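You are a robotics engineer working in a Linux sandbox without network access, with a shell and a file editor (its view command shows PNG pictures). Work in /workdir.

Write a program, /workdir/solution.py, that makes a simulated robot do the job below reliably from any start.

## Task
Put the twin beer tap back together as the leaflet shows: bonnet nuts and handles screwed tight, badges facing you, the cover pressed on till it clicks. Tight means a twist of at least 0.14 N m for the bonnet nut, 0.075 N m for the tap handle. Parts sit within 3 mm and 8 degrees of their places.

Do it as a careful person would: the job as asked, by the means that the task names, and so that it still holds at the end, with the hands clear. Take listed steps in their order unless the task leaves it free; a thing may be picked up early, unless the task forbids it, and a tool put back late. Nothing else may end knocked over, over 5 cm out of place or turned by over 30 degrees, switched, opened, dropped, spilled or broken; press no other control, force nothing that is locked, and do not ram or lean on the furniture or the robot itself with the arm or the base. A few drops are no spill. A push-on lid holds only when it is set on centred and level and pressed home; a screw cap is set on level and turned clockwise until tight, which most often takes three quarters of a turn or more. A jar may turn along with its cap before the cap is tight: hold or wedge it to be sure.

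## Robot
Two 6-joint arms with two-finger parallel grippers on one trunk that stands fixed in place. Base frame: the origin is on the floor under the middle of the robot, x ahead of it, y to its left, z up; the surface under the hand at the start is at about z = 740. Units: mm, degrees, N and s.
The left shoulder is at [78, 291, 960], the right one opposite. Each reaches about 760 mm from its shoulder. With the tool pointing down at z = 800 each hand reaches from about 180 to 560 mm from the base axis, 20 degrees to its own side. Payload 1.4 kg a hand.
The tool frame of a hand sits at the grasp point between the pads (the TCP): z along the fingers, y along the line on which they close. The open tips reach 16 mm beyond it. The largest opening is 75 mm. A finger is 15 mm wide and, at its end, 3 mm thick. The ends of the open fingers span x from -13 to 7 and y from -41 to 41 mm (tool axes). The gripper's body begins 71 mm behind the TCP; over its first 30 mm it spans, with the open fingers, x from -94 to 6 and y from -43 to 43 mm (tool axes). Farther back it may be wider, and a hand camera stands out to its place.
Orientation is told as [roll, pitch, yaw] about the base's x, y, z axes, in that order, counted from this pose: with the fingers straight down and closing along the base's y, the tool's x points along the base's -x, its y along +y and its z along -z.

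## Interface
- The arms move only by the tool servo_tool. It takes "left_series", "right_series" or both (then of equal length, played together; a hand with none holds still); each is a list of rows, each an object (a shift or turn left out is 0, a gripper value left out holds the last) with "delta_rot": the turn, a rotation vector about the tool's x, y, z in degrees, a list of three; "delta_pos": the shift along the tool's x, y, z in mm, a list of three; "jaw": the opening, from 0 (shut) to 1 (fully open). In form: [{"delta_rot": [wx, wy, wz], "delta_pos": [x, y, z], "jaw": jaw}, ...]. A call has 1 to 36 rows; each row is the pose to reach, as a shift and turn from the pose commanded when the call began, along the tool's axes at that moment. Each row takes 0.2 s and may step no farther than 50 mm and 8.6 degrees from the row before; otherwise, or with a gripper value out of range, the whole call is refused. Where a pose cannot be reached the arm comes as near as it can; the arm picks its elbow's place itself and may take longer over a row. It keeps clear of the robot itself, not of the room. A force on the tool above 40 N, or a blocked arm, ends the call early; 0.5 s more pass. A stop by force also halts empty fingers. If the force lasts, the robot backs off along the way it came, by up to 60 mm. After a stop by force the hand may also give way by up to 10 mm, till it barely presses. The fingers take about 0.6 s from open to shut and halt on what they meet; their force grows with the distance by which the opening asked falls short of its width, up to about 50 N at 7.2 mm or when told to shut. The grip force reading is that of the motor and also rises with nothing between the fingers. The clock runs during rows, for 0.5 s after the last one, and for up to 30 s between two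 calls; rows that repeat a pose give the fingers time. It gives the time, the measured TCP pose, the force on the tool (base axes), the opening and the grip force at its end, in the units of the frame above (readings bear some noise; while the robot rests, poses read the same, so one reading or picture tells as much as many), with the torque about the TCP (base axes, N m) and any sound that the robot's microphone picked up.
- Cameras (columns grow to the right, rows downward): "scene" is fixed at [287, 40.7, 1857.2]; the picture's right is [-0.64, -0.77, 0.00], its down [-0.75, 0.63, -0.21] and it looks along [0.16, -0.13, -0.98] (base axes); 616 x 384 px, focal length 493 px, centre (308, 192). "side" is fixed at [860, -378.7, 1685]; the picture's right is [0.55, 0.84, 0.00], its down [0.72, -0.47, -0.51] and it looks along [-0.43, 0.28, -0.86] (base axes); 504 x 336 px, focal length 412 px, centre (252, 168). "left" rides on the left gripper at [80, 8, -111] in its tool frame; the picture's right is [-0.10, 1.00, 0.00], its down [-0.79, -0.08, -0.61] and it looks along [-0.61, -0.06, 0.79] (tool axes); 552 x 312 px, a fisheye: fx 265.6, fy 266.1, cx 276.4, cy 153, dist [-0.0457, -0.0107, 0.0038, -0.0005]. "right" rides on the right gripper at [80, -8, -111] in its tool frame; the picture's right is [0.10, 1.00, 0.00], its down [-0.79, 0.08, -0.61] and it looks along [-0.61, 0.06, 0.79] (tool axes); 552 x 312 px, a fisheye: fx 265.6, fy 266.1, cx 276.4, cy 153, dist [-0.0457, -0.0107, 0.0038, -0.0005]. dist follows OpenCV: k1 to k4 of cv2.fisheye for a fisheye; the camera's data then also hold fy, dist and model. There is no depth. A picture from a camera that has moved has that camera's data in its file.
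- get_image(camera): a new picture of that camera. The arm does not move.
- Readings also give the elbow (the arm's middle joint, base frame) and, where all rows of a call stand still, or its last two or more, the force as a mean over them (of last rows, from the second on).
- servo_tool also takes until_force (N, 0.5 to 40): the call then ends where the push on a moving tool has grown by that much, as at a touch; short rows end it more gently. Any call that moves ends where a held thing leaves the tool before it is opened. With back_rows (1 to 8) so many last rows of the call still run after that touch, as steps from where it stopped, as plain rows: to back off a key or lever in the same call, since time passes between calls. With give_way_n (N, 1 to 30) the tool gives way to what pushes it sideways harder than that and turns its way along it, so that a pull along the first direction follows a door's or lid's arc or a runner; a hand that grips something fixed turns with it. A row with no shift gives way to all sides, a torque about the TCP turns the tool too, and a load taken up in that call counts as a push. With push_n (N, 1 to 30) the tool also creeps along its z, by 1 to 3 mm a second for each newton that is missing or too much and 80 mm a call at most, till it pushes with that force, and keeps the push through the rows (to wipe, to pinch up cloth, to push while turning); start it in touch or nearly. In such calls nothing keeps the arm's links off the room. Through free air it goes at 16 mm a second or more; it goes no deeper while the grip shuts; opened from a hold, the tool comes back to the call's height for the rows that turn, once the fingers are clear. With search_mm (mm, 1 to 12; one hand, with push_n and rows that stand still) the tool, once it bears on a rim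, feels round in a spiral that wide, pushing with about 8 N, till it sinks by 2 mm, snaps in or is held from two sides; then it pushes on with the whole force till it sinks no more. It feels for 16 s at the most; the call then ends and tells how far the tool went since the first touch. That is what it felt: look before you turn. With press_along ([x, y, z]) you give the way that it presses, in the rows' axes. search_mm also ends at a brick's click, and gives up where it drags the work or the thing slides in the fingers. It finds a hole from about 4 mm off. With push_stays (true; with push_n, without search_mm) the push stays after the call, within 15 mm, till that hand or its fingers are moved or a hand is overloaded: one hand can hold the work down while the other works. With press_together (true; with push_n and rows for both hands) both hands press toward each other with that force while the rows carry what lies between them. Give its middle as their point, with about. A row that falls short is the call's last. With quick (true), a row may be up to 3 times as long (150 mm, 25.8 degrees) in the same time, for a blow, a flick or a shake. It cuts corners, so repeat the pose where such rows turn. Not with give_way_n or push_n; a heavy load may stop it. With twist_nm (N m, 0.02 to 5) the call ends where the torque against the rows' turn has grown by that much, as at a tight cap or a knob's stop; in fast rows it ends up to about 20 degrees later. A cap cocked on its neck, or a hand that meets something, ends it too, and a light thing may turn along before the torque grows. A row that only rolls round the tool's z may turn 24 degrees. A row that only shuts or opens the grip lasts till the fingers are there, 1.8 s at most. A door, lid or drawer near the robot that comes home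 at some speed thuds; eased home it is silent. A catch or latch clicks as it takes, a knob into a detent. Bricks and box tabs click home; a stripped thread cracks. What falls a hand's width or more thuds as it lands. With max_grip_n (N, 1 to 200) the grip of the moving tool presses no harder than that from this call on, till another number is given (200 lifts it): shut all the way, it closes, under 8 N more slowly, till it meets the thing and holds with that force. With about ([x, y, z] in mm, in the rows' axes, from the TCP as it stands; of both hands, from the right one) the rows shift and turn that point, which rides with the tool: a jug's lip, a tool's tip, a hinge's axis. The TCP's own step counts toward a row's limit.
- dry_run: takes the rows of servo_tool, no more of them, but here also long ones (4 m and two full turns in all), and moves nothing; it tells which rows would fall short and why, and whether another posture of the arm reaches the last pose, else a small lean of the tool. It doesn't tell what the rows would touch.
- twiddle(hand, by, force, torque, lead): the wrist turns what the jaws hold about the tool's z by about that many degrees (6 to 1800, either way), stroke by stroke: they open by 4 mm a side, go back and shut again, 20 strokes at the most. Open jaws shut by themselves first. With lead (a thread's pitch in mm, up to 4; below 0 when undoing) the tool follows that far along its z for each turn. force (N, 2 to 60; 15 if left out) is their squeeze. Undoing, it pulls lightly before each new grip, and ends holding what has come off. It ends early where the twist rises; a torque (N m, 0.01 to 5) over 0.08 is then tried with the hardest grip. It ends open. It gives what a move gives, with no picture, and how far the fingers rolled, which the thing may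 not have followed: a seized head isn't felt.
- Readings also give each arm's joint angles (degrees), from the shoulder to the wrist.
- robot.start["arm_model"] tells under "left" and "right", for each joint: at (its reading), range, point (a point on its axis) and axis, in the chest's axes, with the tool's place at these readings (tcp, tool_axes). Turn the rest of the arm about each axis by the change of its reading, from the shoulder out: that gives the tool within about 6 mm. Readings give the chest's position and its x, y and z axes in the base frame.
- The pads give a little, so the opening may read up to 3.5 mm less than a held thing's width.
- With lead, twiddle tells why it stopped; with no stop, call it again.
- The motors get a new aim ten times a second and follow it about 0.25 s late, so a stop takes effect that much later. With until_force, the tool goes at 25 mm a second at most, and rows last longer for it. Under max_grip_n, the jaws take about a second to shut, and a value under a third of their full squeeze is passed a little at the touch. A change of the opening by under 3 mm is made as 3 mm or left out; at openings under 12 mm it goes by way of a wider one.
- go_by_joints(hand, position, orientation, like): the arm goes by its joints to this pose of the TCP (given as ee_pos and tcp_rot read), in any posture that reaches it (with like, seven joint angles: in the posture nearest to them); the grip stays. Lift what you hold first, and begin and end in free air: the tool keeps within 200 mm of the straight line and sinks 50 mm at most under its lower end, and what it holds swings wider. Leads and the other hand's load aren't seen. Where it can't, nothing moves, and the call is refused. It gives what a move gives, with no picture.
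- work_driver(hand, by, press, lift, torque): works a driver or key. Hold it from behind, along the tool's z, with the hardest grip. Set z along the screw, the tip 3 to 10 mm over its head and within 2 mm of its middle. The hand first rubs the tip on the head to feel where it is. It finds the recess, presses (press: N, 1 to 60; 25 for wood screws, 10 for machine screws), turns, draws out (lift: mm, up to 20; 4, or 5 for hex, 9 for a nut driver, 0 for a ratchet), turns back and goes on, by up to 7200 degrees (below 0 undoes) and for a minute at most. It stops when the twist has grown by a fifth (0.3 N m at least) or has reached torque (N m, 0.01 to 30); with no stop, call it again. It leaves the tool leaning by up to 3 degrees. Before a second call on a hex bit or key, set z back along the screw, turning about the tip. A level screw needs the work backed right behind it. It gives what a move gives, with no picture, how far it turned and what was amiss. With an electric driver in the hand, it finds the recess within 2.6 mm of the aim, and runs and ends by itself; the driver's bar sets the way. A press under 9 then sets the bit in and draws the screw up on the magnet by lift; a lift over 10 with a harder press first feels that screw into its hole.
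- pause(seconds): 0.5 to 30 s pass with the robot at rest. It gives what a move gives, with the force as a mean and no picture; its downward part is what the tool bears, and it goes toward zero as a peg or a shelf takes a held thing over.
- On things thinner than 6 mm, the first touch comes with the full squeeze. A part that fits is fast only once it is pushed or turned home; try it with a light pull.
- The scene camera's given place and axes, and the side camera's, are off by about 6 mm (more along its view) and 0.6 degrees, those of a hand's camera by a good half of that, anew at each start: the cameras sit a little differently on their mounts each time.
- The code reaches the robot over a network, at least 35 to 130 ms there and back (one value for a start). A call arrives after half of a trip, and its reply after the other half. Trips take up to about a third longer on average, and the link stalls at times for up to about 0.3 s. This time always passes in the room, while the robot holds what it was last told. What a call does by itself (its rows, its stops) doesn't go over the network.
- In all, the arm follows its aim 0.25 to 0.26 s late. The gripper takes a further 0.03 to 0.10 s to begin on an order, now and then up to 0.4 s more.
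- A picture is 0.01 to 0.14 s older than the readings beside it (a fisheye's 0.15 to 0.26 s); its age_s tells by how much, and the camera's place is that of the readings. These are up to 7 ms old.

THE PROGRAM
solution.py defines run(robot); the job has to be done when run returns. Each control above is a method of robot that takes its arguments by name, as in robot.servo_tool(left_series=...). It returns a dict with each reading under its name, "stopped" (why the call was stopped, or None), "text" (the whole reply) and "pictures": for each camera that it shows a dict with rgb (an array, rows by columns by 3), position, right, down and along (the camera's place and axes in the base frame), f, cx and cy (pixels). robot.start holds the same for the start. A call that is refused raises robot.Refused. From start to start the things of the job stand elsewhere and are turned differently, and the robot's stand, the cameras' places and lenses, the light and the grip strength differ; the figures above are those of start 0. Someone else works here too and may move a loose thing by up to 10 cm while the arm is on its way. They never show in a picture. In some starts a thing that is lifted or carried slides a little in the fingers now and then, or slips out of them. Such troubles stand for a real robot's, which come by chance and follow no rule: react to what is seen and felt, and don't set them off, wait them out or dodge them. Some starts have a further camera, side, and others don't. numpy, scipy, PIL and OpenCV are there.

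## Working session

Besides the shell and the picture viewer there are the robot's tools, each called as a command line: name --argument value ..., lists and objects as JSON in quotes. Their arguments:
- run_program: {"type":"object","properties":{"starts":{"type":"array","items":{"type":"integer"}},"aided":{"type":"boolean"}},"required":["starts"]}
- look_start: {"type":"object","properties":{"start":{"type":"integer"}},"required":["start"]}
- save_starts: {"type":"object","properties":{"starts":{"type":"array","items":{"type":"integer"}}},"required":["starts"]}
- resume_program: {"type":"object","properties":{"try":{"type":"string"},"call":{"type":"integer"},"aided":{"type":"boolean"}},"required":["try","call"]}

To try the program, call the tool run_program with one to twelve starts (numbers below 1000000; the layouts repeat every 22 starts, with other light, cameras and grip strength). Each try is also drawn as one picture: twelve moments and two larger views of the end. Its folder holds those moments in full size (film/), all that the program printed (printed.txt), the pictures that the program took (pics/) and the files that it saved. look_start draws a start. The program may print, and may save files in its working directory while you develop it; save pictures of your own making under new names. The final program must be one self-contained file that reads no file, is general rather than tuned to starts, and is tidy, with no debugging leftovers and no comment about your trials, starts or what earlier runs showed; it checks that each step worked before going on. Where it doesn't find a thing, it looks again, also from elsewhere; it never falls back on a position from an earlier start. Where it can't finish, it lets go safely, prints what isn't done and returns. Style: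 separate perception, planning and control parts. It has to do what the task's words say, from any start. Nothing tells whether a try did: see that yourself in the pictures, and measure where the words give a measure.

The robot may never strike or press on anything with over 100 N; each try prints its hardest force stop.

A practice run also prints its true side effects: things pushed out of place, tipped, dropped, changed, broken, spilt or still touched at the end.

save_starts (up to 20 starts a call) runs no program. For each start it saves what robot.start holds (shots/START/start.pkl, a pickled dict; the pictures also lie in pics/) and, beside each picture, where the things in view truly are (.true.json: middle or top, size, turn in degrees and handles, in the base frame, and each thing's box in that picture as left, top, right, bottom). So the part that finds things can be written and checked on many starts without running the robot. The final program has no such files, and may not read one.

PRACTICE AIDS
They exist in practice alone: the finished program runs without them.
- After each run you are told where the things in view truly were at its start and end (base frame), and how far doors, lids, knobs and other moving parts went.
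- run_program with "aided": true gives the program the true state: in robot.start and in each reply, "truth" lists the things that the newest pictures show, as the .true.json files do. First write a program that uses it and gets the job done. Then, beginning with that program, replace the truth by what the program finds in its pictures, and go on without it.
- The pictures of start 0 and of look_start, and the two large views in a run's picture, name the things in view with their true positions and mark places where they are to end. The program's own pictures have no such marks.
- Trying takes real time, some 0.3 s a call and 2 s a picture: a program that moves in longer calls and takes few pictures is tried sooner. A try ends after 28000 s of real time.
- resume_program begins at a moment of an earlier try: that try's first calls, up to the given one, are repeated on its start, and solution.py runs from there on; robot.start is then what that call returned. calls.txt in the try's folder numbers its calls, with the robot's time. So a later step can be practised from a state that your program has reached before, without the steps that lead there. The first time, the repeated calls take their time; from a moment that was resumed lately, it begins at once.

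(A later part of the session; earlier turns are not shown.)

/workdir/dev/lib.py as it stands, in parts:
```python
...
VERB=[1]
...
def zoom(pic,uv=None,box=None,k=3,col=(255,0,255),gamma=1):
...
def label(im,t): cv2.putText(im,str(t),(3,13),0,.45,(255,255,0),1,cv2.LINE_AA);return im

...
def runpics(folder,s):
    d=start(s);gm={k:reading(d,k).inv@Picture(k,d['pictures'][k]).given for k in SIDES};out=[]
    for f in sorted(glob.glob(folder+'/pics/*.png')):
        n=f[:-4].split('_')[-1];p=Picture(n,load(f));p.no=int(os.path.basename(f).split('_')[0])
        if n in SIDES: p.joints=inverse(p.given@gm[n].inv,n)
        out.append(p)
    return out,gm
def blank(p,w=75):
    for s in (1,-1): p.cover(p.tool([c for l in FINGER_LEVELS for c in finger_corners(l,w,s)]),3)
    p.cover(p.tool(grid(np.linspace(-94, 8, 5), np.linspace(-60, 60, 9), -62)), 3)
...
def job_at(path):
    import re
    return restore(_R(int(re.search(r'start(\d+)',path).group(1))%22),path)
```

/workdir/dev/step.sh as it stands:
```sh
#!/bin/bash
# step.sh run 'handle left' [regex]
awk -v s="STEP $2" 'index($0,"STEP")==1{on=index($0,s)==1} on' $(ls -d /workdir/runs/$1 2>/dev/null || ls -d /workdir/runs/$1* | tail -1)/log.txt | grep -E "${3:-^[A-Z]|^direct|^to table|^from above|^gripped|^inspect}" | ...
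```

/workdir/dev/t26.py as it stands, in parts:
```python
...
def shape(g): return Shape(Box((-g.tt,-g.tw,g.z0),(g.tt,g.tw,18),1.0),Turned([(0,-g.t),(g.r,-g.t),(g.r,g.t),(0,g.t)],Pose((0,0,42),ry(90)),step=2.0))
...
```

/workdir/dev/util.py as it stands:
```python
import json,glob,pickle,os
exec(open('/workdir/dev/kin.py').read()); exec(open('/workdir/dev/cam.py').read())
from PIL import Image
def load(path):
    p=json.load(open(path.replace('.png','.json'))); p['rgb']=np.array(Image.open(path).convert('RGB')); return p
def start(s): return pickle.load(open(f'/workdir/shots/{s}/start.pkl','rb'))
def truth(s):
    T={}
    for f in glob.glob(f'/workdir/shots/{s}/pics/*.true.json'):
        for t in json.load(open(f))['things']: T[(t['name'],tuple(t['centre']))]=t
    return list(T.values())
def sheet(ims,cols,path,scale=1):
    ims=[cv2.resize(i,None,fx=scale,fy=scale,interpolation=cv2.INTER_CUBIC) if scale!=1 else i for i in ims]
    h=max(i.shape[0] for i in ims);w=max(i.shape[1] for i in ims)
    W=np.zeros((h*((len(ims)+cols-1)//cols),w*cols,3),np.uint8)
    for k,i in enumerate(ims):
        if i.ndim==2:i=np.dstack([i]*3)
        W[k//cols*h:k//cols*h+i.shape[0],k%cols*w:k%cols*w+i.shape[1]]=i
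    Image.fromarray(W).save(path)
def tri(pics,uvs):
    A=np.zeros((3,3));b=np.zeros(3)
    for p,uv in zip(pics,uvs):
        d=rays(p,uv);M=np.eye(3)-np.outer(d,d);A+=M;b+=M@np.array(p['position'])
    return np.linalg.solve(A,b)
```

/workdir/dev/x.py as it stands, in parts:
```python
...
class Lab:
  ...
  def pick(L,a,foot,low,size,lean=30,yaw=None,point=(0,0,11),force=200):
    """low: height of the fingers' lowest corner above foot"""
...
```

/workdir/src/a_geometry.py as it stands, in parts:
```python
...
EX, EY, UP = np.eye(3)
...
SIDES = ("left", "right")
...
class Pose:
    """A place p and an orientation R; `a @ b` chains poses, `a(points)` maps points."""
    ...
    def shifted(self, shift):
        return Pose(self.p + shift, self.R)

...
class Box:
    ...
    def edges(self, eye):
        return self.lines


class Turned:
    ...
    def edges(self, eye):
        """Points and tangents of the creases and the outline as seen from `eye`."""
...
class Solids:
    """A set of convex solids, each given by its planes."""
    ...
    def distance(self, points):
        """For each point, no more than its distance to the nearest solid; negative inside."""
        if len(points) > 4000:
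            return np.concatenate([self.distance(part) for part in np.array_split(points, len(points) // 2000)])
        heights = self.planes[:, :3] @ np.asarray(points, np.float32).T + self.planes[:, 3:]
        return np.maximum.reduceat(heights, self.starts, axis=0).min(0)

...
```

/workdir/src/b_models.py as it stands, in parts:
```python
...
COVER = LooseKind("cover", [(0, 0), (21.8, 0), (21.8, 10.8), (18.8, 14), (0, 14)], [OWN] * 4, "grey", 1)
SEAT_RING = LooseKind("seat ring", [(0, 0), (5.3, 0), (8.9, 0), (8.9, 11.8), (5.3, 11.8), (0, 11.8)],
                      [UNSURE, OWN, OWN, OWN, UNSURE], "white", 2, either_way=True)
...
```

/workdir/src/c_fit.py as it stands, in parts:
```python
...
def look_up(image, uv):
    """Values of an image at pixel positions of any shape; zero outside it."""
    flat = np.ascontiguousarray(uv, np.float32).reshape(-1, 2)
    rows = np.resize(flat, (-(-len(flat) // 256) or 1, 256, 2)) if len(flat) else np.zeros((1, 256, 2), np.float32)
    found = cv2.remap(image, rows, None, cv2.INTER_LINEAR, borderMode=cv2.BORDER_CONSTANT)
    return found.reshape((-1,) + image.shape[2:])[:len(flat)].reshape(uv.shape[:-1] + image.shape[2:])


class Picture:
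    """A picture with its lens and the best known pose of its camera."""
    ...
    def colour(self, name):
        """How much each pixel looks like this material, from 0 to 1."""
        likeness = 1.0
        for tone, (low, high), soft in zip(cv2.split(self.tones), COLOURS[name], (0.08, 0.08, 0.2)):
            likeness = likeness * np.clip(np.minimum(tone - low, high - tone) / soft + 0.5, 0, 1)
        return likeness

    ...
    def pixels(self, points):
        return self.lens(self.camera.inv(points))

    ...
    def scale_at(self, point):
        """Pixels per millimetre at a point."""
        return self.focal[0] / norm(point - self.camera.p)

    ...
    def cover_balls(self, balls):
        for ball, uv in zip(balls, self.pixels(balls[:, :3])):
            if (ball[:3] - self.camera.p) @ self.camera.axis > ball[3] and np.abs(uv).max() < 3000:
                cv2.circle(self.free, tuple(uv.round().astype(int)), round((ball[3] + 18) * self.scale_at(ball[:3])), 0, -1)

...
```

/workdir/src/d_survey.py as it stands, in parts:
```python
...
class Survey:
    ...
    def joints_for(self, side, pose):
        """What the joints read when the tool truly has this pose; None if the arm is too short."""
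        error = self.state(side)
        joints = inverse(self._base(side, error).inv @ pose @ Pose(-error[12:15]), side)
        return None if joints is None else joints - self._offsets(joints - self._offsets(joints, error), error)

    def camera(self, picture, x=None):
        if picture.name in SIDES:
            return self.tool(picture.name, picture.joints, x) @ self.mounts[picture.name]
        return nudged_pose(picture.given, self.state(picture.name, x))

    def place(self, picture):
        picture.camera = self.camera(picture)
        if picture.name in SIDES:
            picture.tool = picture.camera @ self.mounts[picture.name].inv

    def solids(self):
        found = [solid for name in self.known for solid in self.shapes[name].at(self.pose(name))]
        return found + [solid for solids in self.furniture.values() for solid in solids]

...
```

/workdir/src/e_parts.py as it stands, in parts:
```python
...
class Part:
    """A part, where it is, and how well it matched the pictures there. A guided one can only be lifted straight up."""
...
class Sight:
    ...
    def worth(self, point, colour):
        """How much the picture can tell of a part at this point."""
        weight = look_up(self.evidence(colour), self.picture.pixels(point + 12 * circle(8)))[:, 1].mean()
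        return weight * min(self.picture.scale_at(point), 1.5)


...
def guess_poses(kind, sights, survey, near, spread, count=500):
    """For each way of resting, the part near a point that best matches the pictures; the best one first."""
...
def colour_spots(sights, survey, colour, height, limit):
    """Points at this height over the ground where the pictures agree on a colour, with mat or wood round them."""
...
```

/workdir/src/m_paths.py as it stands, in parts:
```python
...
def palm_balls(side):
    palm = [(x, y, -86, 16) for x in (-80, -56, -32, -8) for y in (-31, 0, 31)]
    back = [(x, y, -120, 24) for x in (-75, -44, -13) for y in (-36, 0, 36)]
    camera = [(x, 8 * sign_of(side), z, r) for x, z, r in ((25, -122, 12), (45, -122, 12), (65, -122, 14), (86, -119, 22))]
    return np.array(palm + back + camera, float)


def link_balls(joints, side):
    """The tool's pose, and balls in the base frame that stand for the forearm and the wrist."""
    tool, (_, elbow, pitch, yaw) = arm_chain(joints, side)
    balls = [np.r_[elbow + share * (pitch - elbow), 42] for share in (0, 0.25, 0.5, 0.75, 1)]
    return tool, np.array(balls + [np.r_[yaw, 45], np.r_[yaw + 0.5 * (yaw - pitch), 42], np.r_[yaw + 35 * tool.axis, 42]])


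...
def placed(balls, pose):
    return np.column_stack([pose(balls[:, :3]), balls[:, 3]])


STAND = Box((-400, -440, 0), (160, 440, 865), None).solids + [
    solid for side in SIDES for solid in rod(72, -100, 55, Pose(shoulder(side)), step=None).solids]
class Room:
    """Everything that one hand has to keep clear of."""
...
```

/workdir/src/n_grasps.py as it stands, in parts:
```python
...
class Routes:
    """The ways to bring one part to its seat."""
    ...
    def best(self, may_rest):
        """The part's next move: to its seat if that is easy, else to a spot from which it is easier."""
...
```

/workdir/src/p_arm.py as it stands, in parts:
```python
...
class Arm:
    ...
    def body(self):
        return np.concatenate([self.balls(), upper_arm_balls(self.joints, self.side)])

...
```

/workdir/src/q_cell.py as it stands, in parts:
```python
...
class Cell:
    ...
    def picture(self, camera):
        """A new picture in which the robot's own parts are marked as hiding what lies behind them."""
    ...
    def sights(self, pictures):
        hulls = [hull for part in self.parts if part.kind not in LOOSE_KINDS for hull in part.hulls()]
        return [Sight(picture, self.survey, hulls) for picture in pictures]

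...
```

```bash
cd /workdir; cat > /tmp/a.py <<'E'
from lib import *
J=job_at('055_start12/cp_13.pkl');C=J.cell;S=C.survey
P,gm=runpics('/workdir/runs/055_start12',12)
P=[p for p in P if 0<p.no<=46]
ims=[];c=np.array([286,-428,747.])
for p in P:
    S.place(p)
    if p.name in SIDES: blank(p)
    uv=p.pixels(c)
    if look_up(p.free,uv[None])[0]>.5:
        r=45*p.scale_at(c)+4;k=60/r
        a=zoom(p,None,(uv[0]-r,uv[1]-r,uv[0]+r,uv[1]+r),k);a=cv2.resize(a,(120,120))
        q=Picture(p.name,dict(p.data,rgb=p.rgb));q.rgb=np.dstack([255*p.colour('grey')]*3).astype(np.uint8)
        b=cv2.resize(zoom(q,None,(uv[0]-r,uv[1]-r,uv[0]+r,uv[1]+r),k),(120,120))
        ims.append(label(np.vstack([a,b]),'%d %s'%(p.no,p.name)));print(p.no,p.name,look_up(p.tones,uv[None])[0],p.rgb[int(uv[1]),int(uv[0])])
sheet(ims,9,'/workdir/v/a.png')
E
rm -f v/a.png; dev/py /tmp/a.py; grep -h "robot's body\|meet the" runs/0[45]*/log.txt | sed -E 's/.*send (.) [0-9]+ to (\[[^]]*\]).*\((row[^;]*;[^.]*\.[0-9] mm).*/\1 \2 \3/' | sort | uniq -c | sort -rn | head -20
```

```text
3 scene [0.23 0.15 0.06] [81 78 75]
4 side [ 0.21  0.16 -0.28] [55 52 50]
5 left [ 0.26  0.11 -0.04] [63 54 49]
6 right [ 0.26  0.13 -0.42] [47 41 37]
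8 left [ 0.25  0.09 -0.14] [60 54 47]
10 left [ 0.28  0.1  -0.15] [61 50 46]
13 left [0.28 0.13 0.11] [94 82 75]
15 left [ 0.25  0.1  -0.06] [67 58 50]
18 left [0.23 0.12 0.22] [58 50 44]
20 left [ 0.28  0.1  -0.17] [58 50 43]
27 right [ 0.27  0.12 -0.48] [39 33 30]
29 right [ 0.25  0.13 -0.46] [45 39 35]
      1 r [230.1, 23.7, 787.4] row 6: the arm would meet the robot's body; short by 7.0 mm
      1 r [229.6, 27.8, 789.0] row 5: the arm would meet the robot's body; short by 3.0 mm
      1 r [229.2, 25.0, 790.1] row 5: the arm would meet the robot's body; short by 4.0 mm
      1 r [222.0, 68.6, 766.9] row 2: the arm would meet the robot's body; short by 5.0 mm
      1 r [221.8, 69.2, 765.3] row 2: the arm would meet the robot's body; short by 6.0 mm
      1 r [221.8, 69.2, 765.2] row 1: the arm would meet the robot's body; short by 4.0 mm
      1 r [221.6, 70.1, 769.4] row 2: the arm would meet the robot's body; short by 5.0 mm
      1 r [221.0, 69.4, 774.4] row 2: the arm would meet the robot's body; short by 10.0 mm
      1 r [220.9, 69.6, 776.2] row 1: the arm would meet the robot's body; short by 4.0 mm
      1 r [220.9, 69.6, 776.2] row 1: the arm would meet the robot's body; short by 3.0 mm
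      1 r [220.6, 69.5, 769.6] row 2: the arm would meet the robot's body; short by 4.0 mm
      1 r [220.3, 68.8, 773.8] row 1: the arm would meet the robot's body; short by 4.0 mm
      1 r [219.9, 70.7, 774.7] row 2: the arm would meet the robot's body; short by 9.0 mm
      1 r [219.7, 71.8, 793.8] row 2: the arm would meet the robot's body; short by 6.0 mm
      1 r [219.7, 69.5, 774.8] row 1: the arm would meet the robot's body; short by 5.0 mm
      1 r [219.6, 71.3, 779.0] row 1: the arm would meet the robot's body; short by 7.0 mm
      1 l [324.0, 252.4, 857.0] row 9: the arm would meet the robot's body; short by 11.0 mm
```

View /workdir/v/a.png

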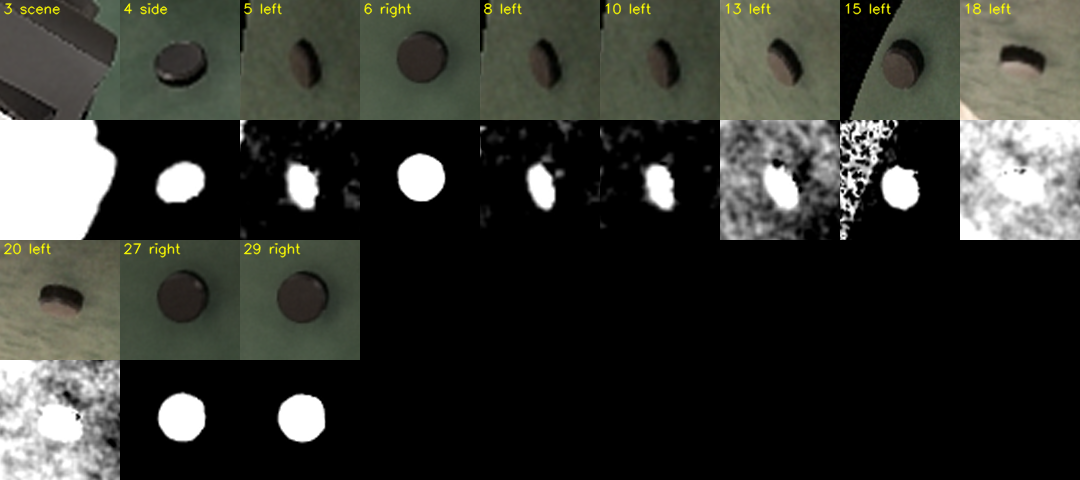

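```bash
cd /workdir; cat > /tmp/a.py <<'E'
from lib import *
J=job_at('055_start12/cp_13.pkl');C=J.cell;S=C.survey
P,gm=runpics('/workdir/runs/055_start12',12)
P=[p for p in P if 0<p.no<=46]
c=np.array([286,-428,747.])
for p in P:
    S.place(p)
    if p.name in SIDES: blank(p)
    for s in SIDES:
        if s!=p.name: p.cover_balls(C.arms[s].body())
SS=C.sights(P)
for s in sorted(SS,key=lambda s:-s.worth(c,'grey'))[:8]:
    g=guess_poses(COVER,[s],S,c,7)[0]
    print(s.picture.no,s.picture.name,round(s.worth(c,'grey'),2),g.middle,round(g.match,2),round(g.tilt))
g=guess_poses(COVER,SS,S,c,7)[0];print(g.middle,g.match)
sp=colour_spots(SS,S,'grey',8,10);print(np.array(sp))
for q in sp:
    g=guess_poses(COVER,SS,S,q,7,300)[0];print(q,g.middle,round(g.match,2))
E
dev/py /tmp/a.py
```

```text
27 right 0.63 [ 280.21 -427.45  756.23] 0.76 27
6 right 0.63 [ 280.8  -425.73  757.03] 0.75 30
29 right 0.63 [ 281.83 -427.29  755.97] 0.76 26
20 left 0.51 [ 285.82 -432.09  747.  ] 0.26 0
18 left 0.46 [ 290.43 -443.42  747.  ] 0.16 0
13 left 0.39 [ 288.57 -444.57  747.  ] 0.49 0
15 left 0.38 [ 286.4  -429.7   754.15] 0.72 20
3 scene 0.37 [ 307.44 -439.35  758.24] 0.31 35
[ 283.49 -429.94  747.  ] 0.7136798714639772
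[[ 682.   60.  748.]
 [ 418. -548.  748.]
 [ 366.  312.  748.]
 [ 646. -472.  748.]
 [ 426.  312.  748.]
 [ 594. -480.  748.]
 [ 618. -476.  748.]
 [ 402.  312.  748.]
 [ 286. -420.  748.]
 [ 282. -444.  748.]]
[682.  60. 748.] [673.99  67.28 758.24] 0.3
[ 418. -548.  748.] [ 408.86 -543.93  755.4 ] 0.35
[366. 312. 748.] [377.94 310.16 756.96] 0.42
[ 646. -472.  748.] [ 633.12 -472.44  751.91] 0.52
[426. 312. 748.] [419.82 319.27 758.24] 0.58
[ 594. -480.  748.] [ 591.56 -470.78  758.24] 0.56
[ 618. -476.  748.] [ 621.33 -466.82  758.24] 0.6
[402. 312. 748.] [420.54 316.66 753.65] 0.38
[ 286. -420.  748.] [ 283.33 -430.1   747.  ] 0.71
[ 282. -444.  748.] [ 283.36 -430.21  747.  ] 0.71
```

```bash
cd /workdir; cat > /tmp/a.py <<'E'
from lib import *
VERB[0]=0
J=job_at('055_start16/cp_13.pkl');C=J.cell;S=C.survey
part=max((p for p in C.parts if p.kind is COVER),key=lambda p:p.match);print(part.middle)
part=Part(COVER,Pose(part.middle*[1,1,0]+740*UP))
room=Room(S.solids()+[s for p in C.parts if p.match>.55 and p.kind is not COVER for s in p.solids()])
r=Routes(S,SIDES,room,part,'left').best(True)
t=r.pick.tool;print(r.pick.side,t.p,t.axis,t.R[:,0])
for dz in (0,10,20):
    j=S.joints_for(r.pick.side,t.shifted(dz*UP));tool,lb=link_balls(j,r.pick.side)
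    pb=placed(palm_balls(r.pick.side),tool)
    st=Solids(STAND)
    print(dz,j,'links',st.distance(lb[:,:3])-lb[:,3],'palm',(st.distance(pb[:,:3])-pb[:,3]).round())
print(lb,pb[-4:])
E
dev/py /tmp/a.py; grep -B3 -h "robot's body" runs/0[45]*/log.txt | grep -A3 "to \[324" | cut -c1-200 | head; grep -l "robot's body" runs/*/log.txt
```

```text
[277.23   9.77 747.  ]
right [275.66   5.44 760.27] [ 0.17  0.47 -0.87] [-0.3  -0.81 -0.5 ]
0 [ 52.64  27.49 129.5   -6.21  79.72  -9.83] links [137.2   86.68 103.87 135.64  85.12  54.57  68.5   62.81] palm [138. 109.  81. 128. 100.  72. 119.  91.  63. 110.  82.  54. 127.  94.  61. 115.  83.  50. 104.  71.  38.  75.  68.  58.  43.]
10 [ 52.62  25.59 129.15  -3.96  79.71  -9.85] links [141.1   92.09 100.   139.35  95.09  54.65  68.59  62.89] palm [138. 109.  81. 129. 100.  72. 119.  91.  63. 110.  82.  54. 127.  94.  61. 115.  83.  50. 104.  71.  38.  75.  68.  58.  43.]
20 [ 52.6   23.77 128.7   -1.69  79.7   -9.87] links [144.61  97.22  96.22 137.46 105.05  54.73  68.67  62.97] palm [138. 109.  81. 129. 100.  72. 120.  91.  63. 110.  82.  54. 127.  94.  62. 116.  83.  50. 104.  71.  38.  76.  68.  58.  43.]
[[ 136.77 -199.59 1201.61   42.  ]
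 [ 162.04 -166.54 1154.22   42.  ]
 [ 187.31 -133.49 1106.83   42.  ]
 [ 212.58 -100.43 1059.44   42.  ]
 [ 237.85  -67.38 1012.05   42.  ]
 [ 259.73  -38.76  947.65   45.  ]
 [ 270.67  -24.45  915.44   42.  ]
 [ 264.97  -21.6   917.59   42.  ]] [[ 247.52  -73.59  873.93   12.  ]
 [ 239.94  -89.06  863.78   12.  ]
 [ 232.35 -104.53  853.62   14.  ]
 [ 224.84 -119.31  840.38   22.  ]]
  send l 10 to [324.0, 252.4, 857.0] err [10.8, -0.5, 4.2] [-0.0, 1.0, 0.7] F [3.0, 0.6, -0.2] T [-0.08, 0.03, -0.02] w 48.2 51.0  left hand out of reach, approached as far as the arm can: row 9 (row 
--
  send r 2 to [219.6, 71.1, 779.7] err [-0.3, -1.1, 1.8] [-0.4, -0.4, -0.1] F [0.5, 0.3, 1.8] T [-0.04, -0.03, 0.0] w 58.0 0.0  
improve right doubt 2.5 ['tap', 'left board', 'right board', 'part'] [[0.0, 0.0], [24.0, 30.0], [0.0, 0.0], [139.0, 176.0]]
runs/012_start3/log.txt
runs/013_start3/log.txt
runs/014_start3/log.txt
runs/047_start2/log.txt
runs/054_start10/log.txt
runs/055_start16/log.txt
```

```bash
cd /workdir; sed -i 's/^part=Part(COVER,Pose(part.middle.*/part=Part(COVER,Pose((220,76,740)))/' /tmp/a.py; dev/py /tmp/a.py; grep -h -B1 -A1 "robot's body" runs/047_start2/log.txt runs/054_start10/log.txt | cut -c1-420
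```

```text
[277.23   9.77 747.  ]
right [221.57  71.68 760.27] [-0.17  0.47 -0.87] [ 0.3  -0.81 -0.5 ]
0 [ 61.71  34.42 115.08   9.05  66.32 -38.92] links [120.79  95.97 138.8  135.28  90.11  31.39  40.78  27.56] palm [67. 37.  8. 72. 42. 13. 77. 47. 17. 82. 52. 22. 71. 37. 18. 78. 43.  9. 84. 50. 15. 78. 82. 84. 80.]
10 [ 61.7   32.86 114.72  10.98  66.31 -38.93] links [124.76  91.59 135.86 143.76 100.09  31.48  40.88  27.65] palm [67. 37.  9. 72. 42. 13. 77. 47. 18. 82. 52. 23. 72. 37. 28. 78. 43. 12. 84. 50. 15. 78. 82. 84. 80.]
20 [ 61.68  31.36 114.27  12.94  66.3  -38.95] links [128.44  87.29 132.98 152.16 110.06  38.37  40.97  27.75] palm [67. 37. 19. 72. 42. 13. 77. 47. 18. 82. 52. 23. 72. 37. 38. 78. 44. 22. 84. 50. 15. 78. 82. 84. 80.]
[[ 134.66 -161.46 1185.44   42.  ]
 [ 156.94 -120.13 1143.35   42.  ]
 [ 179.22  -78.79 1101.25   42.  ]
 [ 201.5   -37.46 1059.16   42.  ]
 [ 223.77    3.88 1017.06   42.  ]
 [ 236.57   27.62  948.37   45.  ]
 [ 242.97   39.49  914.02   42.  ]
 [ 229.75   44.6   918.54   42.  ]] [[249.87  -5.82 874.2   12.  ]
 [254.02 -22.4  863.81  12.  ]
 [258.16 -38.98 853.42  14.  ]
 [261.93 -54.93 839.96  22.  ]]
  send r 17 to [228.3, 23.8, 812.9] err [-1.7, -1.2, -0.5] [-0.2, 0.4, 0.0] F [1.6, 2.6, -1.1] T [-0.05, 0.02, -0.02] w 42.7 58.2  
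  send r 10 to [230.1, 23.7, 787.4] err [-0.3, -2.6, 24.6] [-0.1, 0.3, 0.2] F [-2.1, -2.6, 1.4] T [0.02, 0.0, 0.0] w 42.7 58.2  right hand out of reach, approached as far as the arm can: row 6 (row 6: the arm would meet the robot's body; short by 7.0 mm and 0.0 degrees)
  send r 2 to [230.2, 24.2, 787.4] err [0.1, 0.5, 0.0] [0.1, 0.0, 0.0] F [-0.4, -2.3, 0.8] T [0.04, 0.03, -0.01] w 57.7 0.0 {'max_grip_n': 200} 
--
  send r 12 to [229.6, 27.5, 814.3] err [-0.0, 1.0, 0.9] [-0.2, 0.0, -0.3] F [0.7, 2.2, -1.7] T [-0.01, -0.03, -0.03] w 42.8 57.7  
  send r 10 to [229.6, 27.8, 789.0] err [-1.7, 3.7, 26.3] [0.4, -0.6, -0.3] F [-1.0, -2.2, 1.3] T [-0.02, 0.01, -0.03] w 42.8 57.6  right hand out of reach, approached as far as the arm can: row 5 (row 5: the arm would meet the robot's body; short by 3.0 mm and 0.0 degrees)
  send r 2 to [229.9, 28.3, 789.1] err [0.3, 0.5, 0.1] [0.0, 0.0, 0.0] F [-1.5, -2.9, 0.6] T [-0.01, 0.0, -0.01] w 57.8 0.0 {'max_grip_n': 200} 
--
  send r 12 to [229.9, 23.6, 811.6] err [0.0, -2.5, -2.6] [-0.5, 0.4, -0.1] F [0.7, 2.7, -1.0] T [0.01, 0.04, -0.03] w 42.7 58.2  
  send r 10 to [229.2, 25.0, 790.1] err [-0.7, -2.6, 25.7] [-0.3, 0.2, 0.8] F [-0.1, 0.2, 2.0] T [-0.03, 0.05, -0.02] w 42.7 57.7  right hand out of reach, approached as far as the arm can: row 5 (row 5: the arm would meet the robot's body; short by 4.0 mm and 0.0 degrees)
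  send r 2 to [229.2, 24.9, 790.0] err [0.0, -0.1, -0.1] [0.0, 0.0, 0.0] F [-0.1, -1.2, 1.9] T [-0.03, 0.02, -0.01] w 57.7 0.1 {'max_grip_n': 200} 
--
T 9 badge H fit 0.72 off [62.3, 135.8, -38.1] tilt 2 F [1, 0, -2] true -37.5 t0 e-t [6, 1, -1]
  send l 10 to [324.0, 252.4, 857.0] err [10.8, -0.5, 4.2] [-0.0, 1.0, 0.7] F [3.0, 0.6, -0.2] T [-0.08, 0.03, -0.02] w 48.2 51.0  left hand out of reach, approached as far as the arm can: row 9 (row 9: the arm would meet the robot's body; short by 11.0 mm and 1.0 degrees)
  send l 2 to [322.8, 253.3, 856.3] err [-1.2, 0.9, -0.7] [-0.2, -0.0, -0.2] F [2.0, 0.1, -0.5] T [0.01, 0.01, 0.0] w 75.0 0.0 {'max_grip_n': 200} 
```

```bash
cd /workdir; dev/step.sh 055_start5 'seat ring right' '^[A-Z]|^inspect|^gripped|^measure|send' 200 | head -40; dev/step.sh 055_start7 'bonnet nut right' '^[A-Z]|^inspect|^gripped|^measure|send' 230 | head -30
```

```text
STEP seat ring right
  send r 11 to [482.2,-251.0,827.9] err [-0.7,-2.3,-0.0] [-0.2,-0.2,-0.2] F [0.6,-0.4,0.6] T [-0.03,0.05,-0.05] w 31.5 0.0  
  send r 5 to [487.8,-261.3,827.6] err [0.5,-0.2,0.6] [-0.3,-0.2,-0.4] F [-4.6,0.0,0.2] T [-0.01,-0.04,0.01] w 31.5 0.1  
measure seat ring [(1,-164,0.79,0.77),(30,-160,0.85,0.6),(89,119,-0.06,0.6)]
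inspect seat ring [516.31,-241.31,745.86] 0.51 0.78
measure handle [(67,-170,0.62,0.48),(90,8,0.59,0.65)]
measure bonnet nut [(49,-1,0.29,0.4),(89,21,0.38,0.34),(0,-147,0.41,0.31),(92,-149,0.34,0.37),(180,68,0.42,0.28)]
measure bonnet nut [(90,6,0.43,0.31),(47,-8,0.42,0.32),(1,111,0.18,0.28),(90,-173,0.06,0.32),(180,-80,0.18,0.29)]
measure seat ring [(66,-1,0.5,0.53),(91,173,0.31,0.39),(0,-173,0.23,0.34)]
Route rest 2.04 ('right',35,35) [-8.0,-132.0,6.0] 1
  send r 5 to [512.2,-246.2,806.9] err [-0.5,-0.1,0.3] [-0.1,0.2,-0.1] F [-1.9,0.8,1.7] T [-0.03,0.04,-0.03] w 31.5 0.2  
  send r 2 to [511.5,-246.0,805.3] err [-1.2,-0.2,-0.9] [-0.0,0.6,-0.2] F [1.9,1.0,1.9] T [-0.04,0.09,-0.02] w 31.5 0.1  
T 28 - fit 0.75 off [247.3,-255.6,-0.0] tilt 1 F [2,1,2] true 0.0 t0 e-t [-7,0,0]
  send r 4 to [513.0,-246.2,782.4] err [-0.6,-0.4,2.8] [-0.4,0.2,-0.2] F [-0.1,0.8,1.5] T [0.01,0.03,-0.02] w 31.5 0.0  
  send r 2 to [513.6,-245.8,780.5] err [-0.2,-0.1,2.4] [-0.4,0.0,-0.1] F [0.0,-0.6,1.1] T [-0.03,0.04,0.02] w 31.5 0.1  
T 29 - fit 0.68 off [247.4,-255.6,0.1] tilt 1 F [0,-1,1] true 0.0 t0 e-t [-7,0,0]
  send r 3 to [512.7,-246.3,766.0] err [-0.6,-0.8,1.8] [-0.1,-0.0,0.2] F [-1.0,0.4,1.9] T [-0.01,0.04,-0.01] w 31.5 0.1  
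  send r 3 to [512.0,-244.5,761.1] err [-1.5,0.8,1.4] [0.0,0.1,0.1] F [1.3,0.0,0.4] T [0.01,0.04,0.03] w 31.5 0.0  
  send r 2 to [513.0,-245.3,761.7] err [-1.0,0.6,1.9] [0.1,-0.0,0.2] F [-1.1,0.3,1.5] T [0.02,0.02,0.02] w 31.5 0.0  
  send r 2 to [513.0,-245.2,761.6] err [-1.0,0.7,1.8] [0.1,-0.0,0.2] F [-1.1,-0.2,1.6] T [-0.01,0.03,0.02] w 0.0 45.1 {'max_grip_n': 200} 
gripped 0.0 17.8
  send r 2 to [513.2,-245.8,761.8] err [-0.8,0.0,2.0] [0.1,-0.0,0.1] F [-1.5,-1.0,2.3] T [0.02,-0.01,0.01] w 32.0 0.1 {'max_grip_n': 200} 
  send r 5 to [513.2,-245.3,803.2] err [-0.5,0.7,-1.5] [0.3,-0.0,0.2] F [0.3,0.5,-2.5] T [0.0,-0.03,0.0] w 32.0 0.1  
TROUBLE seat ring right the fingers missed the seat ring
  send r 3 to [515.2,-246.1,825.3] err [0.8,-0.4,-1.2] [-0.0,0.2,-0.0] F [0.0,0.7,-2.6] T [-0.02,-0.01,-0.04] w 32.0 0.1  
  send r 14 to [456.0,-227.1,892.2] err [-0.2,1.1,0.1] [0.2,-0.0,0.2] F [-1.7,-0.9,-0.9] T [0.02,-0.02,0.03] w 32.0 0.0  
  send r 9 to [466.7,-278.6,892.1] err [-1.2,0.4,-0.1] [-0.0,-0.1,-0.4] F [-1.6,-0.2,0.3] T [-0.05,0.0,-0.03] w 32.0 0.1  
  send r 8 to [228.0,-288.0,1009.6] err [-3.6,3.0,0.6] [0.1,-0.1,0.1] F [2.4,0.3,1.2] T [0.02,0.02,0.01] w 32.0 0.1  
  send r 17 to [471.9,25.7,810.4] err [-1.7,1.1,1.5] [0.1,0.3,0.0] F [-0.8,-0.2,1.3] T [0.02,0.08,0.01] w 32.0 0.1  
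  send r 20 to [434.7,-176.7,892.4] err [2.1,0.9,0.5] [-0.4,-0.2,-0.3] F [3.8,0.9,-0.2] T [-0.02,-0.01,-0.02] w 32.0 0.1  
measure seat ring [(90,-117,0.34,0.31),(0,114,0.3,0.34),(43,72,0.2,0.4)]
inspect seat ring [513.53,-1.99,754.47] 89.51 0.32
  send r 12 to [232.8,-289.6,1008.4] err [1.1,1.9,-0.7] [0.3,0.1,0.4] F [1.2,0.5,-0.6] T [0.06,-0.05,0.03] w 32.0 0.1  
  send l 8 to [390.4,301.9,833.8] err [-0.3,1.9,1.8] [0.1,0.1,0.3] F [-0.9,-0.1,2.0] T [0.01,0.05,0.02] w 74.8 0.1  
  send l 8 to [392.2,269.1,832.0] err [0.3,-0.1,-0.3] [-0.1,-0.1,-0.3] F [-2.3,-0.3,0.3] T [-0.01,-0.06,-0.01] w 74.8 0.2  
measure seat ring [(91,-82,0.58,0.48),(50,20,0.65,0.59),(0,-124,0.41,0.46)]
inspect seat ring [434.74,283.62,749.47] 50.04 0.59
  send l 8 to [234.0,294.6,1008.1] err [-0.7,0.6,-0.8] [0.6,0.0,0.4] F [0.2,-0.8,-1.3] T [0.02,-0.04,0.02] w 74.8 0.1  
  send r 11 to [438.2,-115.8,828.9] err [0.1,0.1,-0.1] [-0.1,0.2,0.2] F [0.6,-0.2,2.1] T [0.01,0.02,0.03] w 32.0 0.1  
  send r 20 to [472.5,-246.6,870.6] err [0.2,-0.6,0.2] [-0.4,-0.0,-0.2] F [-1.1,0.9,1.5] T [-0.02,0.01,-0.06] w 32.0 0.1  
STEP bonnet nut right
  send r 33 to [645.1,-500.7,825.1] err [1.2,1.0,3.2] [-0.0,-0.0,0.5] F [-11.3,3.2,0.8] T [0.0,-0.03,0.04] w 45.4 0.1  
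  send r 8 to [631.3,-545.3,822.6] err [0.4,-0.5,0.7] [-0.2,0.1,-0.4] F [-6.1,3.8,-0.8] T [-0.01,0.0,-0.04] w 45.4 0.1  
measure bonnet nut [(1,177,0.96,0.62),(1,172,0.95,0.62),(89,146,0.72,0.34),(91,-35,0.25,0.35),(177,-26,0.92,0.5)]
inspect bonnet nut [678.37,-536.3,757.66] 0.6 0.79
Route fit 1.51 ('right',41,40) [101.0,-374.0,18.0] 1
  send r 7 to [674.3,-534.6,815.9] err [1.4,0.1,3.8] [-0.4,-0.5,0.4] F [3.6,-2.5,0.6] T [0.0,-0.04,0.03] w 48.2 0.0  
  send r 2 to [672.9,-534.9,810.6] err [1.7,-0.4,2.8] [-0.4,-0.5,0.5] F [1.5,-0.6,0.6] T [0.0,0.0,0.02] w 48.2 0.1  
T 98 - fit 0.59 off [176.8,-304.8,-91.8] tilt 1 F [2,-1,1] true -92.0 t0 e-t [-2,-3,1] ([-3,0],0)
  send r 4 to [671.2,-533.7,782.0] err [-0.7,1.1,0.0] [0.1,0.2,0.6] F [5.3,-1.2,1.4] T [0.07,0.05,0.01] w 48.2 0.1  
  send r 2 to [671.3,-534.0,779.8] err [-1.6,1.3,-3.4] [0.2,0.3,0.4] F [-3.2,1.0,-0.4] T [0.01,-0.01,0.04] w 48.2 0.0  
  send r 2 to [677.3,-536.3,791.4] err [2.0,-0.1,3.4] [-0.0,-0.5,0.4] F [-11.2,3.5,1.7] T [-0.05,-0.09,0.04] w 48.2 0.1  
  send r 2 to [678.0,-536.3,791.8] err [2.3,-0.1,3.5] [-0.3,-0.4,0.5] F [-9.7,3.6,1.1] T [0.02,-0.08,0.08] w 48.2 0.1  
TROUBLE bonnet nut right the right hand met something
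  send r 4 to [678.2,-535.9,815.7] err [1.6,0.4,1.9] [-0.3,-0.4,0.5] F [3.2,-1.3,1.4] T [-0.01,-0.02,0.04] w 48.2 0.1  
  send r 9 to [597.2,-455.5,852.4] err [4.4,0.2,0.0] [0.2,-0.7,0.1] F [7.7,-2.0,-0.1] T [0.0,-0.07,0.04] w 48.2 0.1  
  send r 9 to [561.6,-552.3,851.3] err [1.2,-1.2,0.0] [-0.4,-0.0,-0.5] F [-3.6,2.5,1.0] T [-0.06,0.01,-0.03] w 48.2 0.0  
  send r 14 to [236.0,-293.4,1010.6] err [0.6,-0.9,2.6] [0.2,-0.1,0.3] F [1.9,0.4,1.7] T [0.01,-0.01,0.02] w 48.2 0.1  
  send r 14 to [666.9,-463.5,858.1] err [-1.9,1.1,1.4] [-0.1,0.2,-0.2] F [-6.9,1.6,0.3] T [0.03,0.03,-0.05] w 48.2 0.1  
measure bonnet nut [(0,-84,0.8,0.26),(16,-10,-0.17,0.35),(90,177,0.56,0.26),(90,-2,-0.17,0.24),(180,72,0.8,0.26)]
inspect bonnet nut [889.87,-525.44,757.46] 0.15 0.53
  send r 3 to [629.3,-470.3,890.8] err [0.1,0.6,-2.8] [0.1,0.1,0.1] F [5.1,-1.5,-0.9] T [0.0,-0.02,-0.05] w 48.2 0.0  
  send r 3 to [624.3,-505.3,896.1] err [0.2,0.1,2.6] [-0.5,-0.2,-0.3] F [-8.0,2.9,-0.7] T [-0.06,-0.01,-0.04] w 48.2 0.0  
measure bonnet nut []
inspect bonnet nut [827.19,-496.97,757.0] 90.0 0.08
  send r 4 to [635.2,-523.4,836.9] err [4.5,-0.8,6.0] [-0.4,-1.3,0.3] F [-6.4,2.7,0.9] T [-0.02,-0.08,0.1] w 48.2 0.0  
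  send r 5 to [614.3,-540.9,819.5] err [-1.9,1.8,-3.1] [0.2,0.8,-0.2] F [8.1,-4.3,-0.6] T [0.05,0.14,-0.05] w 48.2 0.1  
measure bonnet nut [(99,12,0.14,0.24),(90,1,0.09,0.22),(123,-173,-0.1,0.29),(89,-167,-0.13,0.25)]
inspect bonnet nut [646.67,-529.01,753.06] 99.02 0.16
  send r 3 to [667.6,-524.4,855.8] err [0.4,1.0,-1.1] [0.1,0.4,0.3] F [8.1,-4.4,-1.5] T [0.02,0.06,0.03] w 48.2 0.1  
```

```bash
cd /workdir; cat > /tmp/a.py <<'E'
from lib import *
f=sorted(glob.glob('/workdir/runs/055_start5/pics/*.png'))
names=[os.path.basename(x) for x in f];print(names[-48:])
E
dev/py /tmp/a.py; grep -n "get_image\|max_grip" runs/055_start5/calls.txt | sed -n 62,80p | cut -c1-120; ls runs/055_start5/film
```

```text
['242_right.png', '244_right.png', '247_right.png', '249_right.png', '251_right.png', '253_right.png', '256_left.png', '259_left.png', '262_right.png', '264_right.png', '266_right.png', '268_right.png', '270_right.png', '273_right.png', '275_scene.png', '276_side.png', '278_right.png', '280_right.png', '282_right.png', '284_right.png', '287_right.png', '290_left.png', '292_left.png', '294_left.png', '297_left.png', '299_left.png', '302_right.png', '304_right.png', '306_right.png', '308_right.png', '311_left.png', '314_left.png', '316_left.png', '318_left.png', '321_right.png', '323_right.png', '325_right.png', '327_right.png', '329_scene.png', '330_side.png', '332_left.png', '334_left.png', '337_right.png', '339_right.png', '341_right.png', '344_right.png', '346_right.png', '348_right.png']
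164:164 246.6 s get_image
166:166 249.2 s get_image
168:168 251.6 s get_image
169:169 251.7 s get_image
171:171 257.7 s get_image
173:173 262.8 s get_image
176:176 268.7 s get_image
178:178 271.3 s get_image
181:181 277.1 s get_image
183:183 282.1 s get_image
185:185 285.7 s get_image
187:187 288.9 s get_image
190:190 295.8 s get_image
192:192 298.1 s get_image
195:195 302.4 s get_image
197:197 305.0 s get_image
199:199 308.9 s get_image
201:201 311.3 s get_image
203:203 313.3 s get_image
00_0s.png
01_22s.png
02_47s.png
03_82s.png
04_101s.png
05_136s.png
06_170s.png
07_218s.png
08_266s.png
09_348s.png
10_415s.png
11_499s.png
```

```bash
cd /workdir; cat > /tmp/a.py <<'E'
from lib import *
f=sorted(glob.glob('/workdir/runs/055_start5/pics/*.png'))
f=[x for x in f if 146<=int(os.path.basename(x)[:3])<=169]
print([os.path.basename(x) for x in f])
ims=[label(np.array(Image.open(x).convert('RGB').resize((552,312)))[::-1,::-1].copy(),os.path.basename(x)) for x in f[:6]]
sheet(ims,2,'/workdir/v/a.png')
E
rm -f v/a.png; dev/py /tmp/a.py
```

```text
['147_right.png', '150_right.png', '152_right.png', '155_right.png', '158_right.png', '161_right.png', '164_right.png', '166_right.png', '169_right.png']
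```

View /workdir/v/a.png

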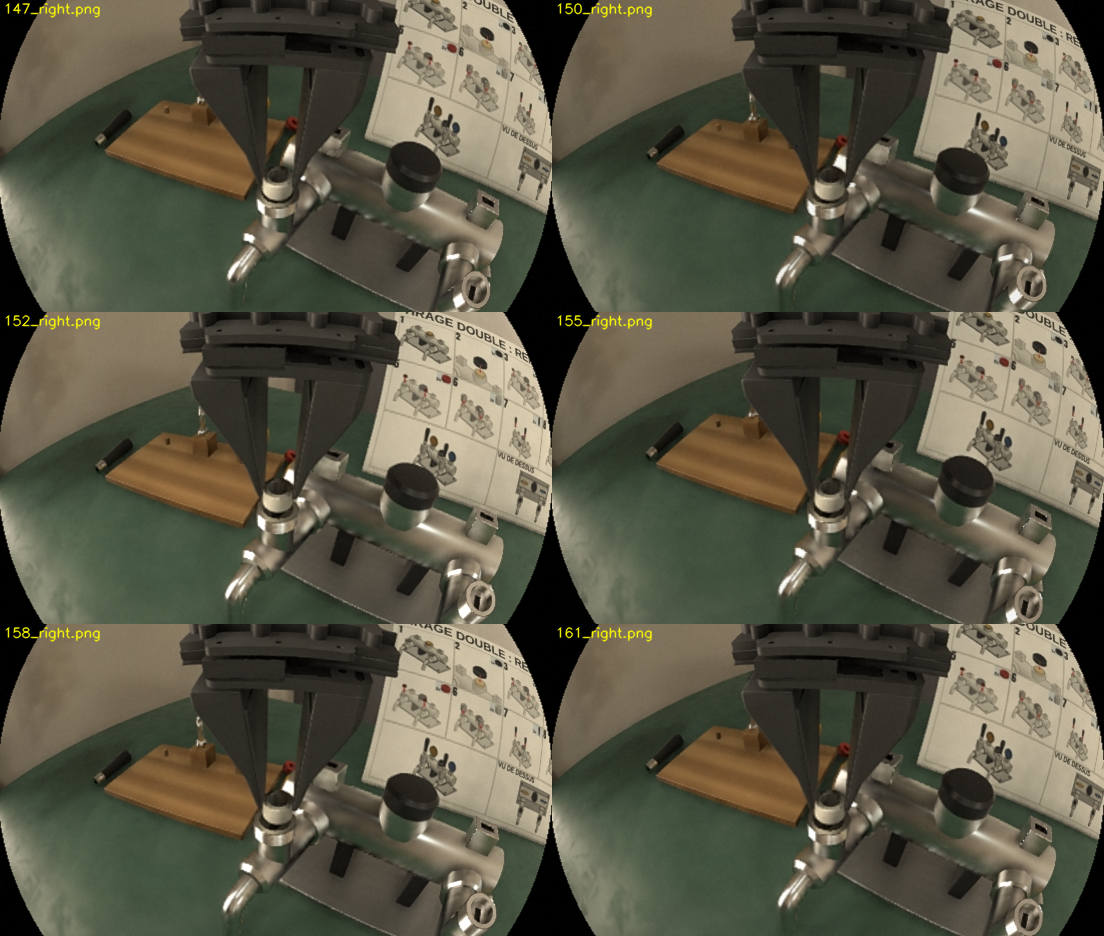

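```bash
cd /workdir; cat > dev/raw.py <<'E'
from lib import *
# raw.py run first count : the program's own pictures from that number on (turned upright for hand cameras)
f=[x for x in sorted(glob.glob('/workdir/runs/%s/pics/*.png'%sys.argv[1]),key=lambda x:int(os.path.basename(x).split('_')[0])) if int(os.path.basename(x).split('_')[0])>=int(sys.argv[2])][:int(sys.argv[3])]
ims=[label(np.array(Image.open(x).convert('RGB').resize((552,312)))[::-1,::-1].copy(),os.path.basename(x)) for x in f]
sheet(ims,2,'/workdir/v/a.png')
E
ls runs/055_start5/pics | grep png | awk -F_ '$1>168 && $1<215' | tr '\n' ' '; rm -f v/a.png; dev/py raw.py 055_start5 175 6
```

```text
169_right.png 172_right.png 174_right.png 176_right.png 180_right.png 183_right.png 193_right.png 195_right.png 197_scene.png 198_side.png 200_right.png 202_right.png 206_left.png 208_left.png 211_right.png 214_right.png 
```

View /workdir/v/a.png

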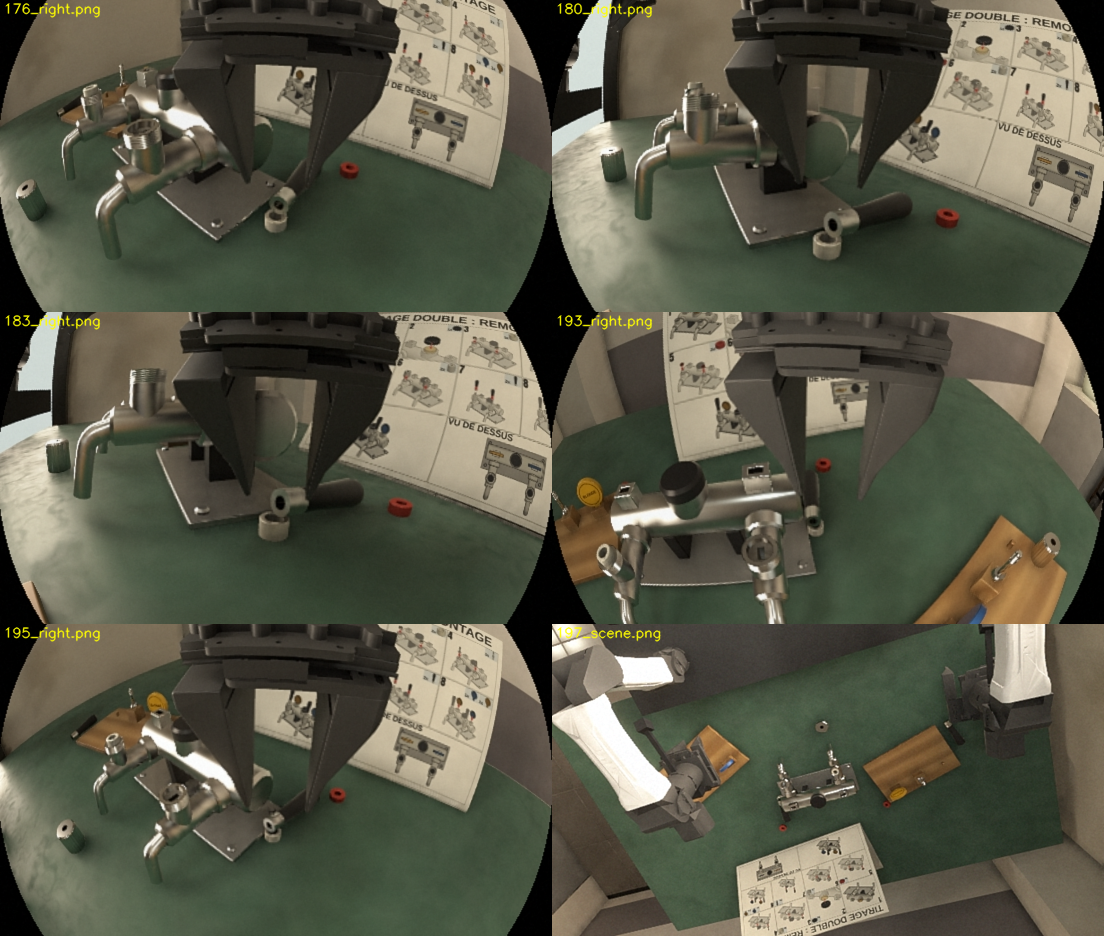

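```bash
cd /workdir; rm -f v/a.png; dev/py show.py 055_start5 28,29 0 2; grep "^T " runs/055_start5/log.txt | sed -n '4,6p;14,16p;26,30p' | cut -c1-120; cat dev/show.py
```

```text
T 4 cover H fit 0.75 off [-152.7, 29.7, -52.1] tilt 0 F [0, -1, -4] true -52.0 t0 e-t [-8, 0, 0]
T 5 cover H fit 0.73 off [-2.9, 3.9, 21.6] tilt 0 F [-6, -1, 1] true 21.0 t0 e-t [-8, 0, 0]
T 6 cover H fit 0.72 off [3.4, -0.8, 11.9] tilt 5 F [-6, -2, -1] true 9.0 t5 e-t [-7, 0, 0]
T 14 seat r - fit 0.83 off [-110.7, -139.5, -93.3] tilt 1 F [1, 0, 1] true -93.2 t0 e-t [-7, 1, 0]
T 15 seat r H fit 0.71 off [-112.7, -138.7, -52.0] tilt 1 F [0, -1, -4] true -52.2 t0 e-t [-7, 1, 0]
T 16 seat r H fit 0.60 off [-0.9, 0.5, 23.1] tilt 0 F [-6, -3, -1] true 21.8 t0 e-t [-7, 1, 1]
T 26 seat r H fit 0.67 off [-0.6, 0.8, 1.5] tilt 0 F [-5, -4, 0] true 0.8 t1 e-t [-8, 0, 1]
T 27 seat r - fit 0.82 off [-0.6, -0.1, 1.1] tilt 1 F [0, 0, -2] true -0.2 t0 e-t [-9, 0, 1]
T 28 seat r - fit 0.75 off [247.3, -255.6, -0.0] tilt 1 F [2, 1, 2] true 0.0 t0 e-t [-7, 0, 0]
T 29 seat r - fit 0.68 off [247.4, -255.6, 0.1] tilt 1 F [0, -1, 1] true 0.0 t0 e-t [-7, 0, 0]
from lib import *
# show.py [run prefix|-] [first] [last] [cols]
a=sys.argv[1:]+['-','1','999','4'][len(sys.argv)-1:]
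f=(glob.glob('/workdir/runs/'+a[0]) or sorted(glob.glob('/workdir/runs/'+('' if a[0]=='-' else a[0])+'*')))[-1]
ims=[np.array(Image.open(n)) for n in sorted(glob.glob(f+'/s_*.png')) if (int(n[-7:-4]) in map(int,a[1].split(',')) if ',' in a[1] else int(a[1])<=int(n[-7:-4])<=int(a[2]))][-12:]
sheet(ims,min(int(a[3]),len(ims)),'/workdir/v/a.png')
```

View /workdir/v/a.png

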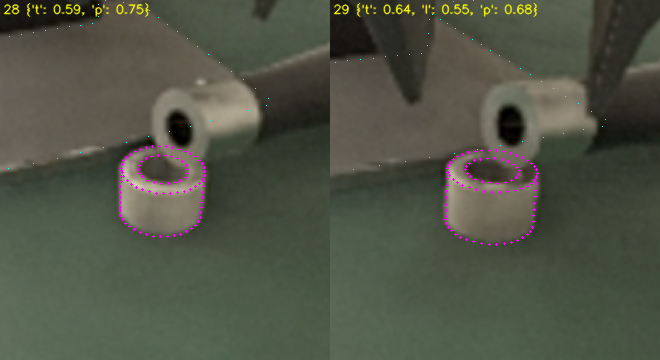

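```bash
cd /workdir; cat > /tmp/a.py <<'E'
from lib import *
J=job_at('055_start5/cp_11.pkl');C=J.cell;S=C.survey
P,gm=runpics('/workdir/runs/055_start5',5)
c=np.array([516.3,-241.3,746.]);ims=[]
for p in P:
    if p.no in (174,176,193,195,198):
        S.place(p);uv=p.pixels(c);r=50*p.scale_at(c);k=130/r
        e=Pose(c-6*UP)(SEAT_RING.shape.edges(Pose(c-6*UP),p.camera.p)[0])
        ims.append(label(cv2.resize(zoom(p,p.pixels(e)[::4],(uv[0]-r,uv[1]-r,uv[0]+r,uv[1]+r),k,gamma=.7),(260,260))[::-1,::-1].copy(),p.no))
sheet(ims,5,'/workdir/v/a.png')
E
rm -f v/a.png; dev/py /tmp/a.py
```

```text
(no output)
```

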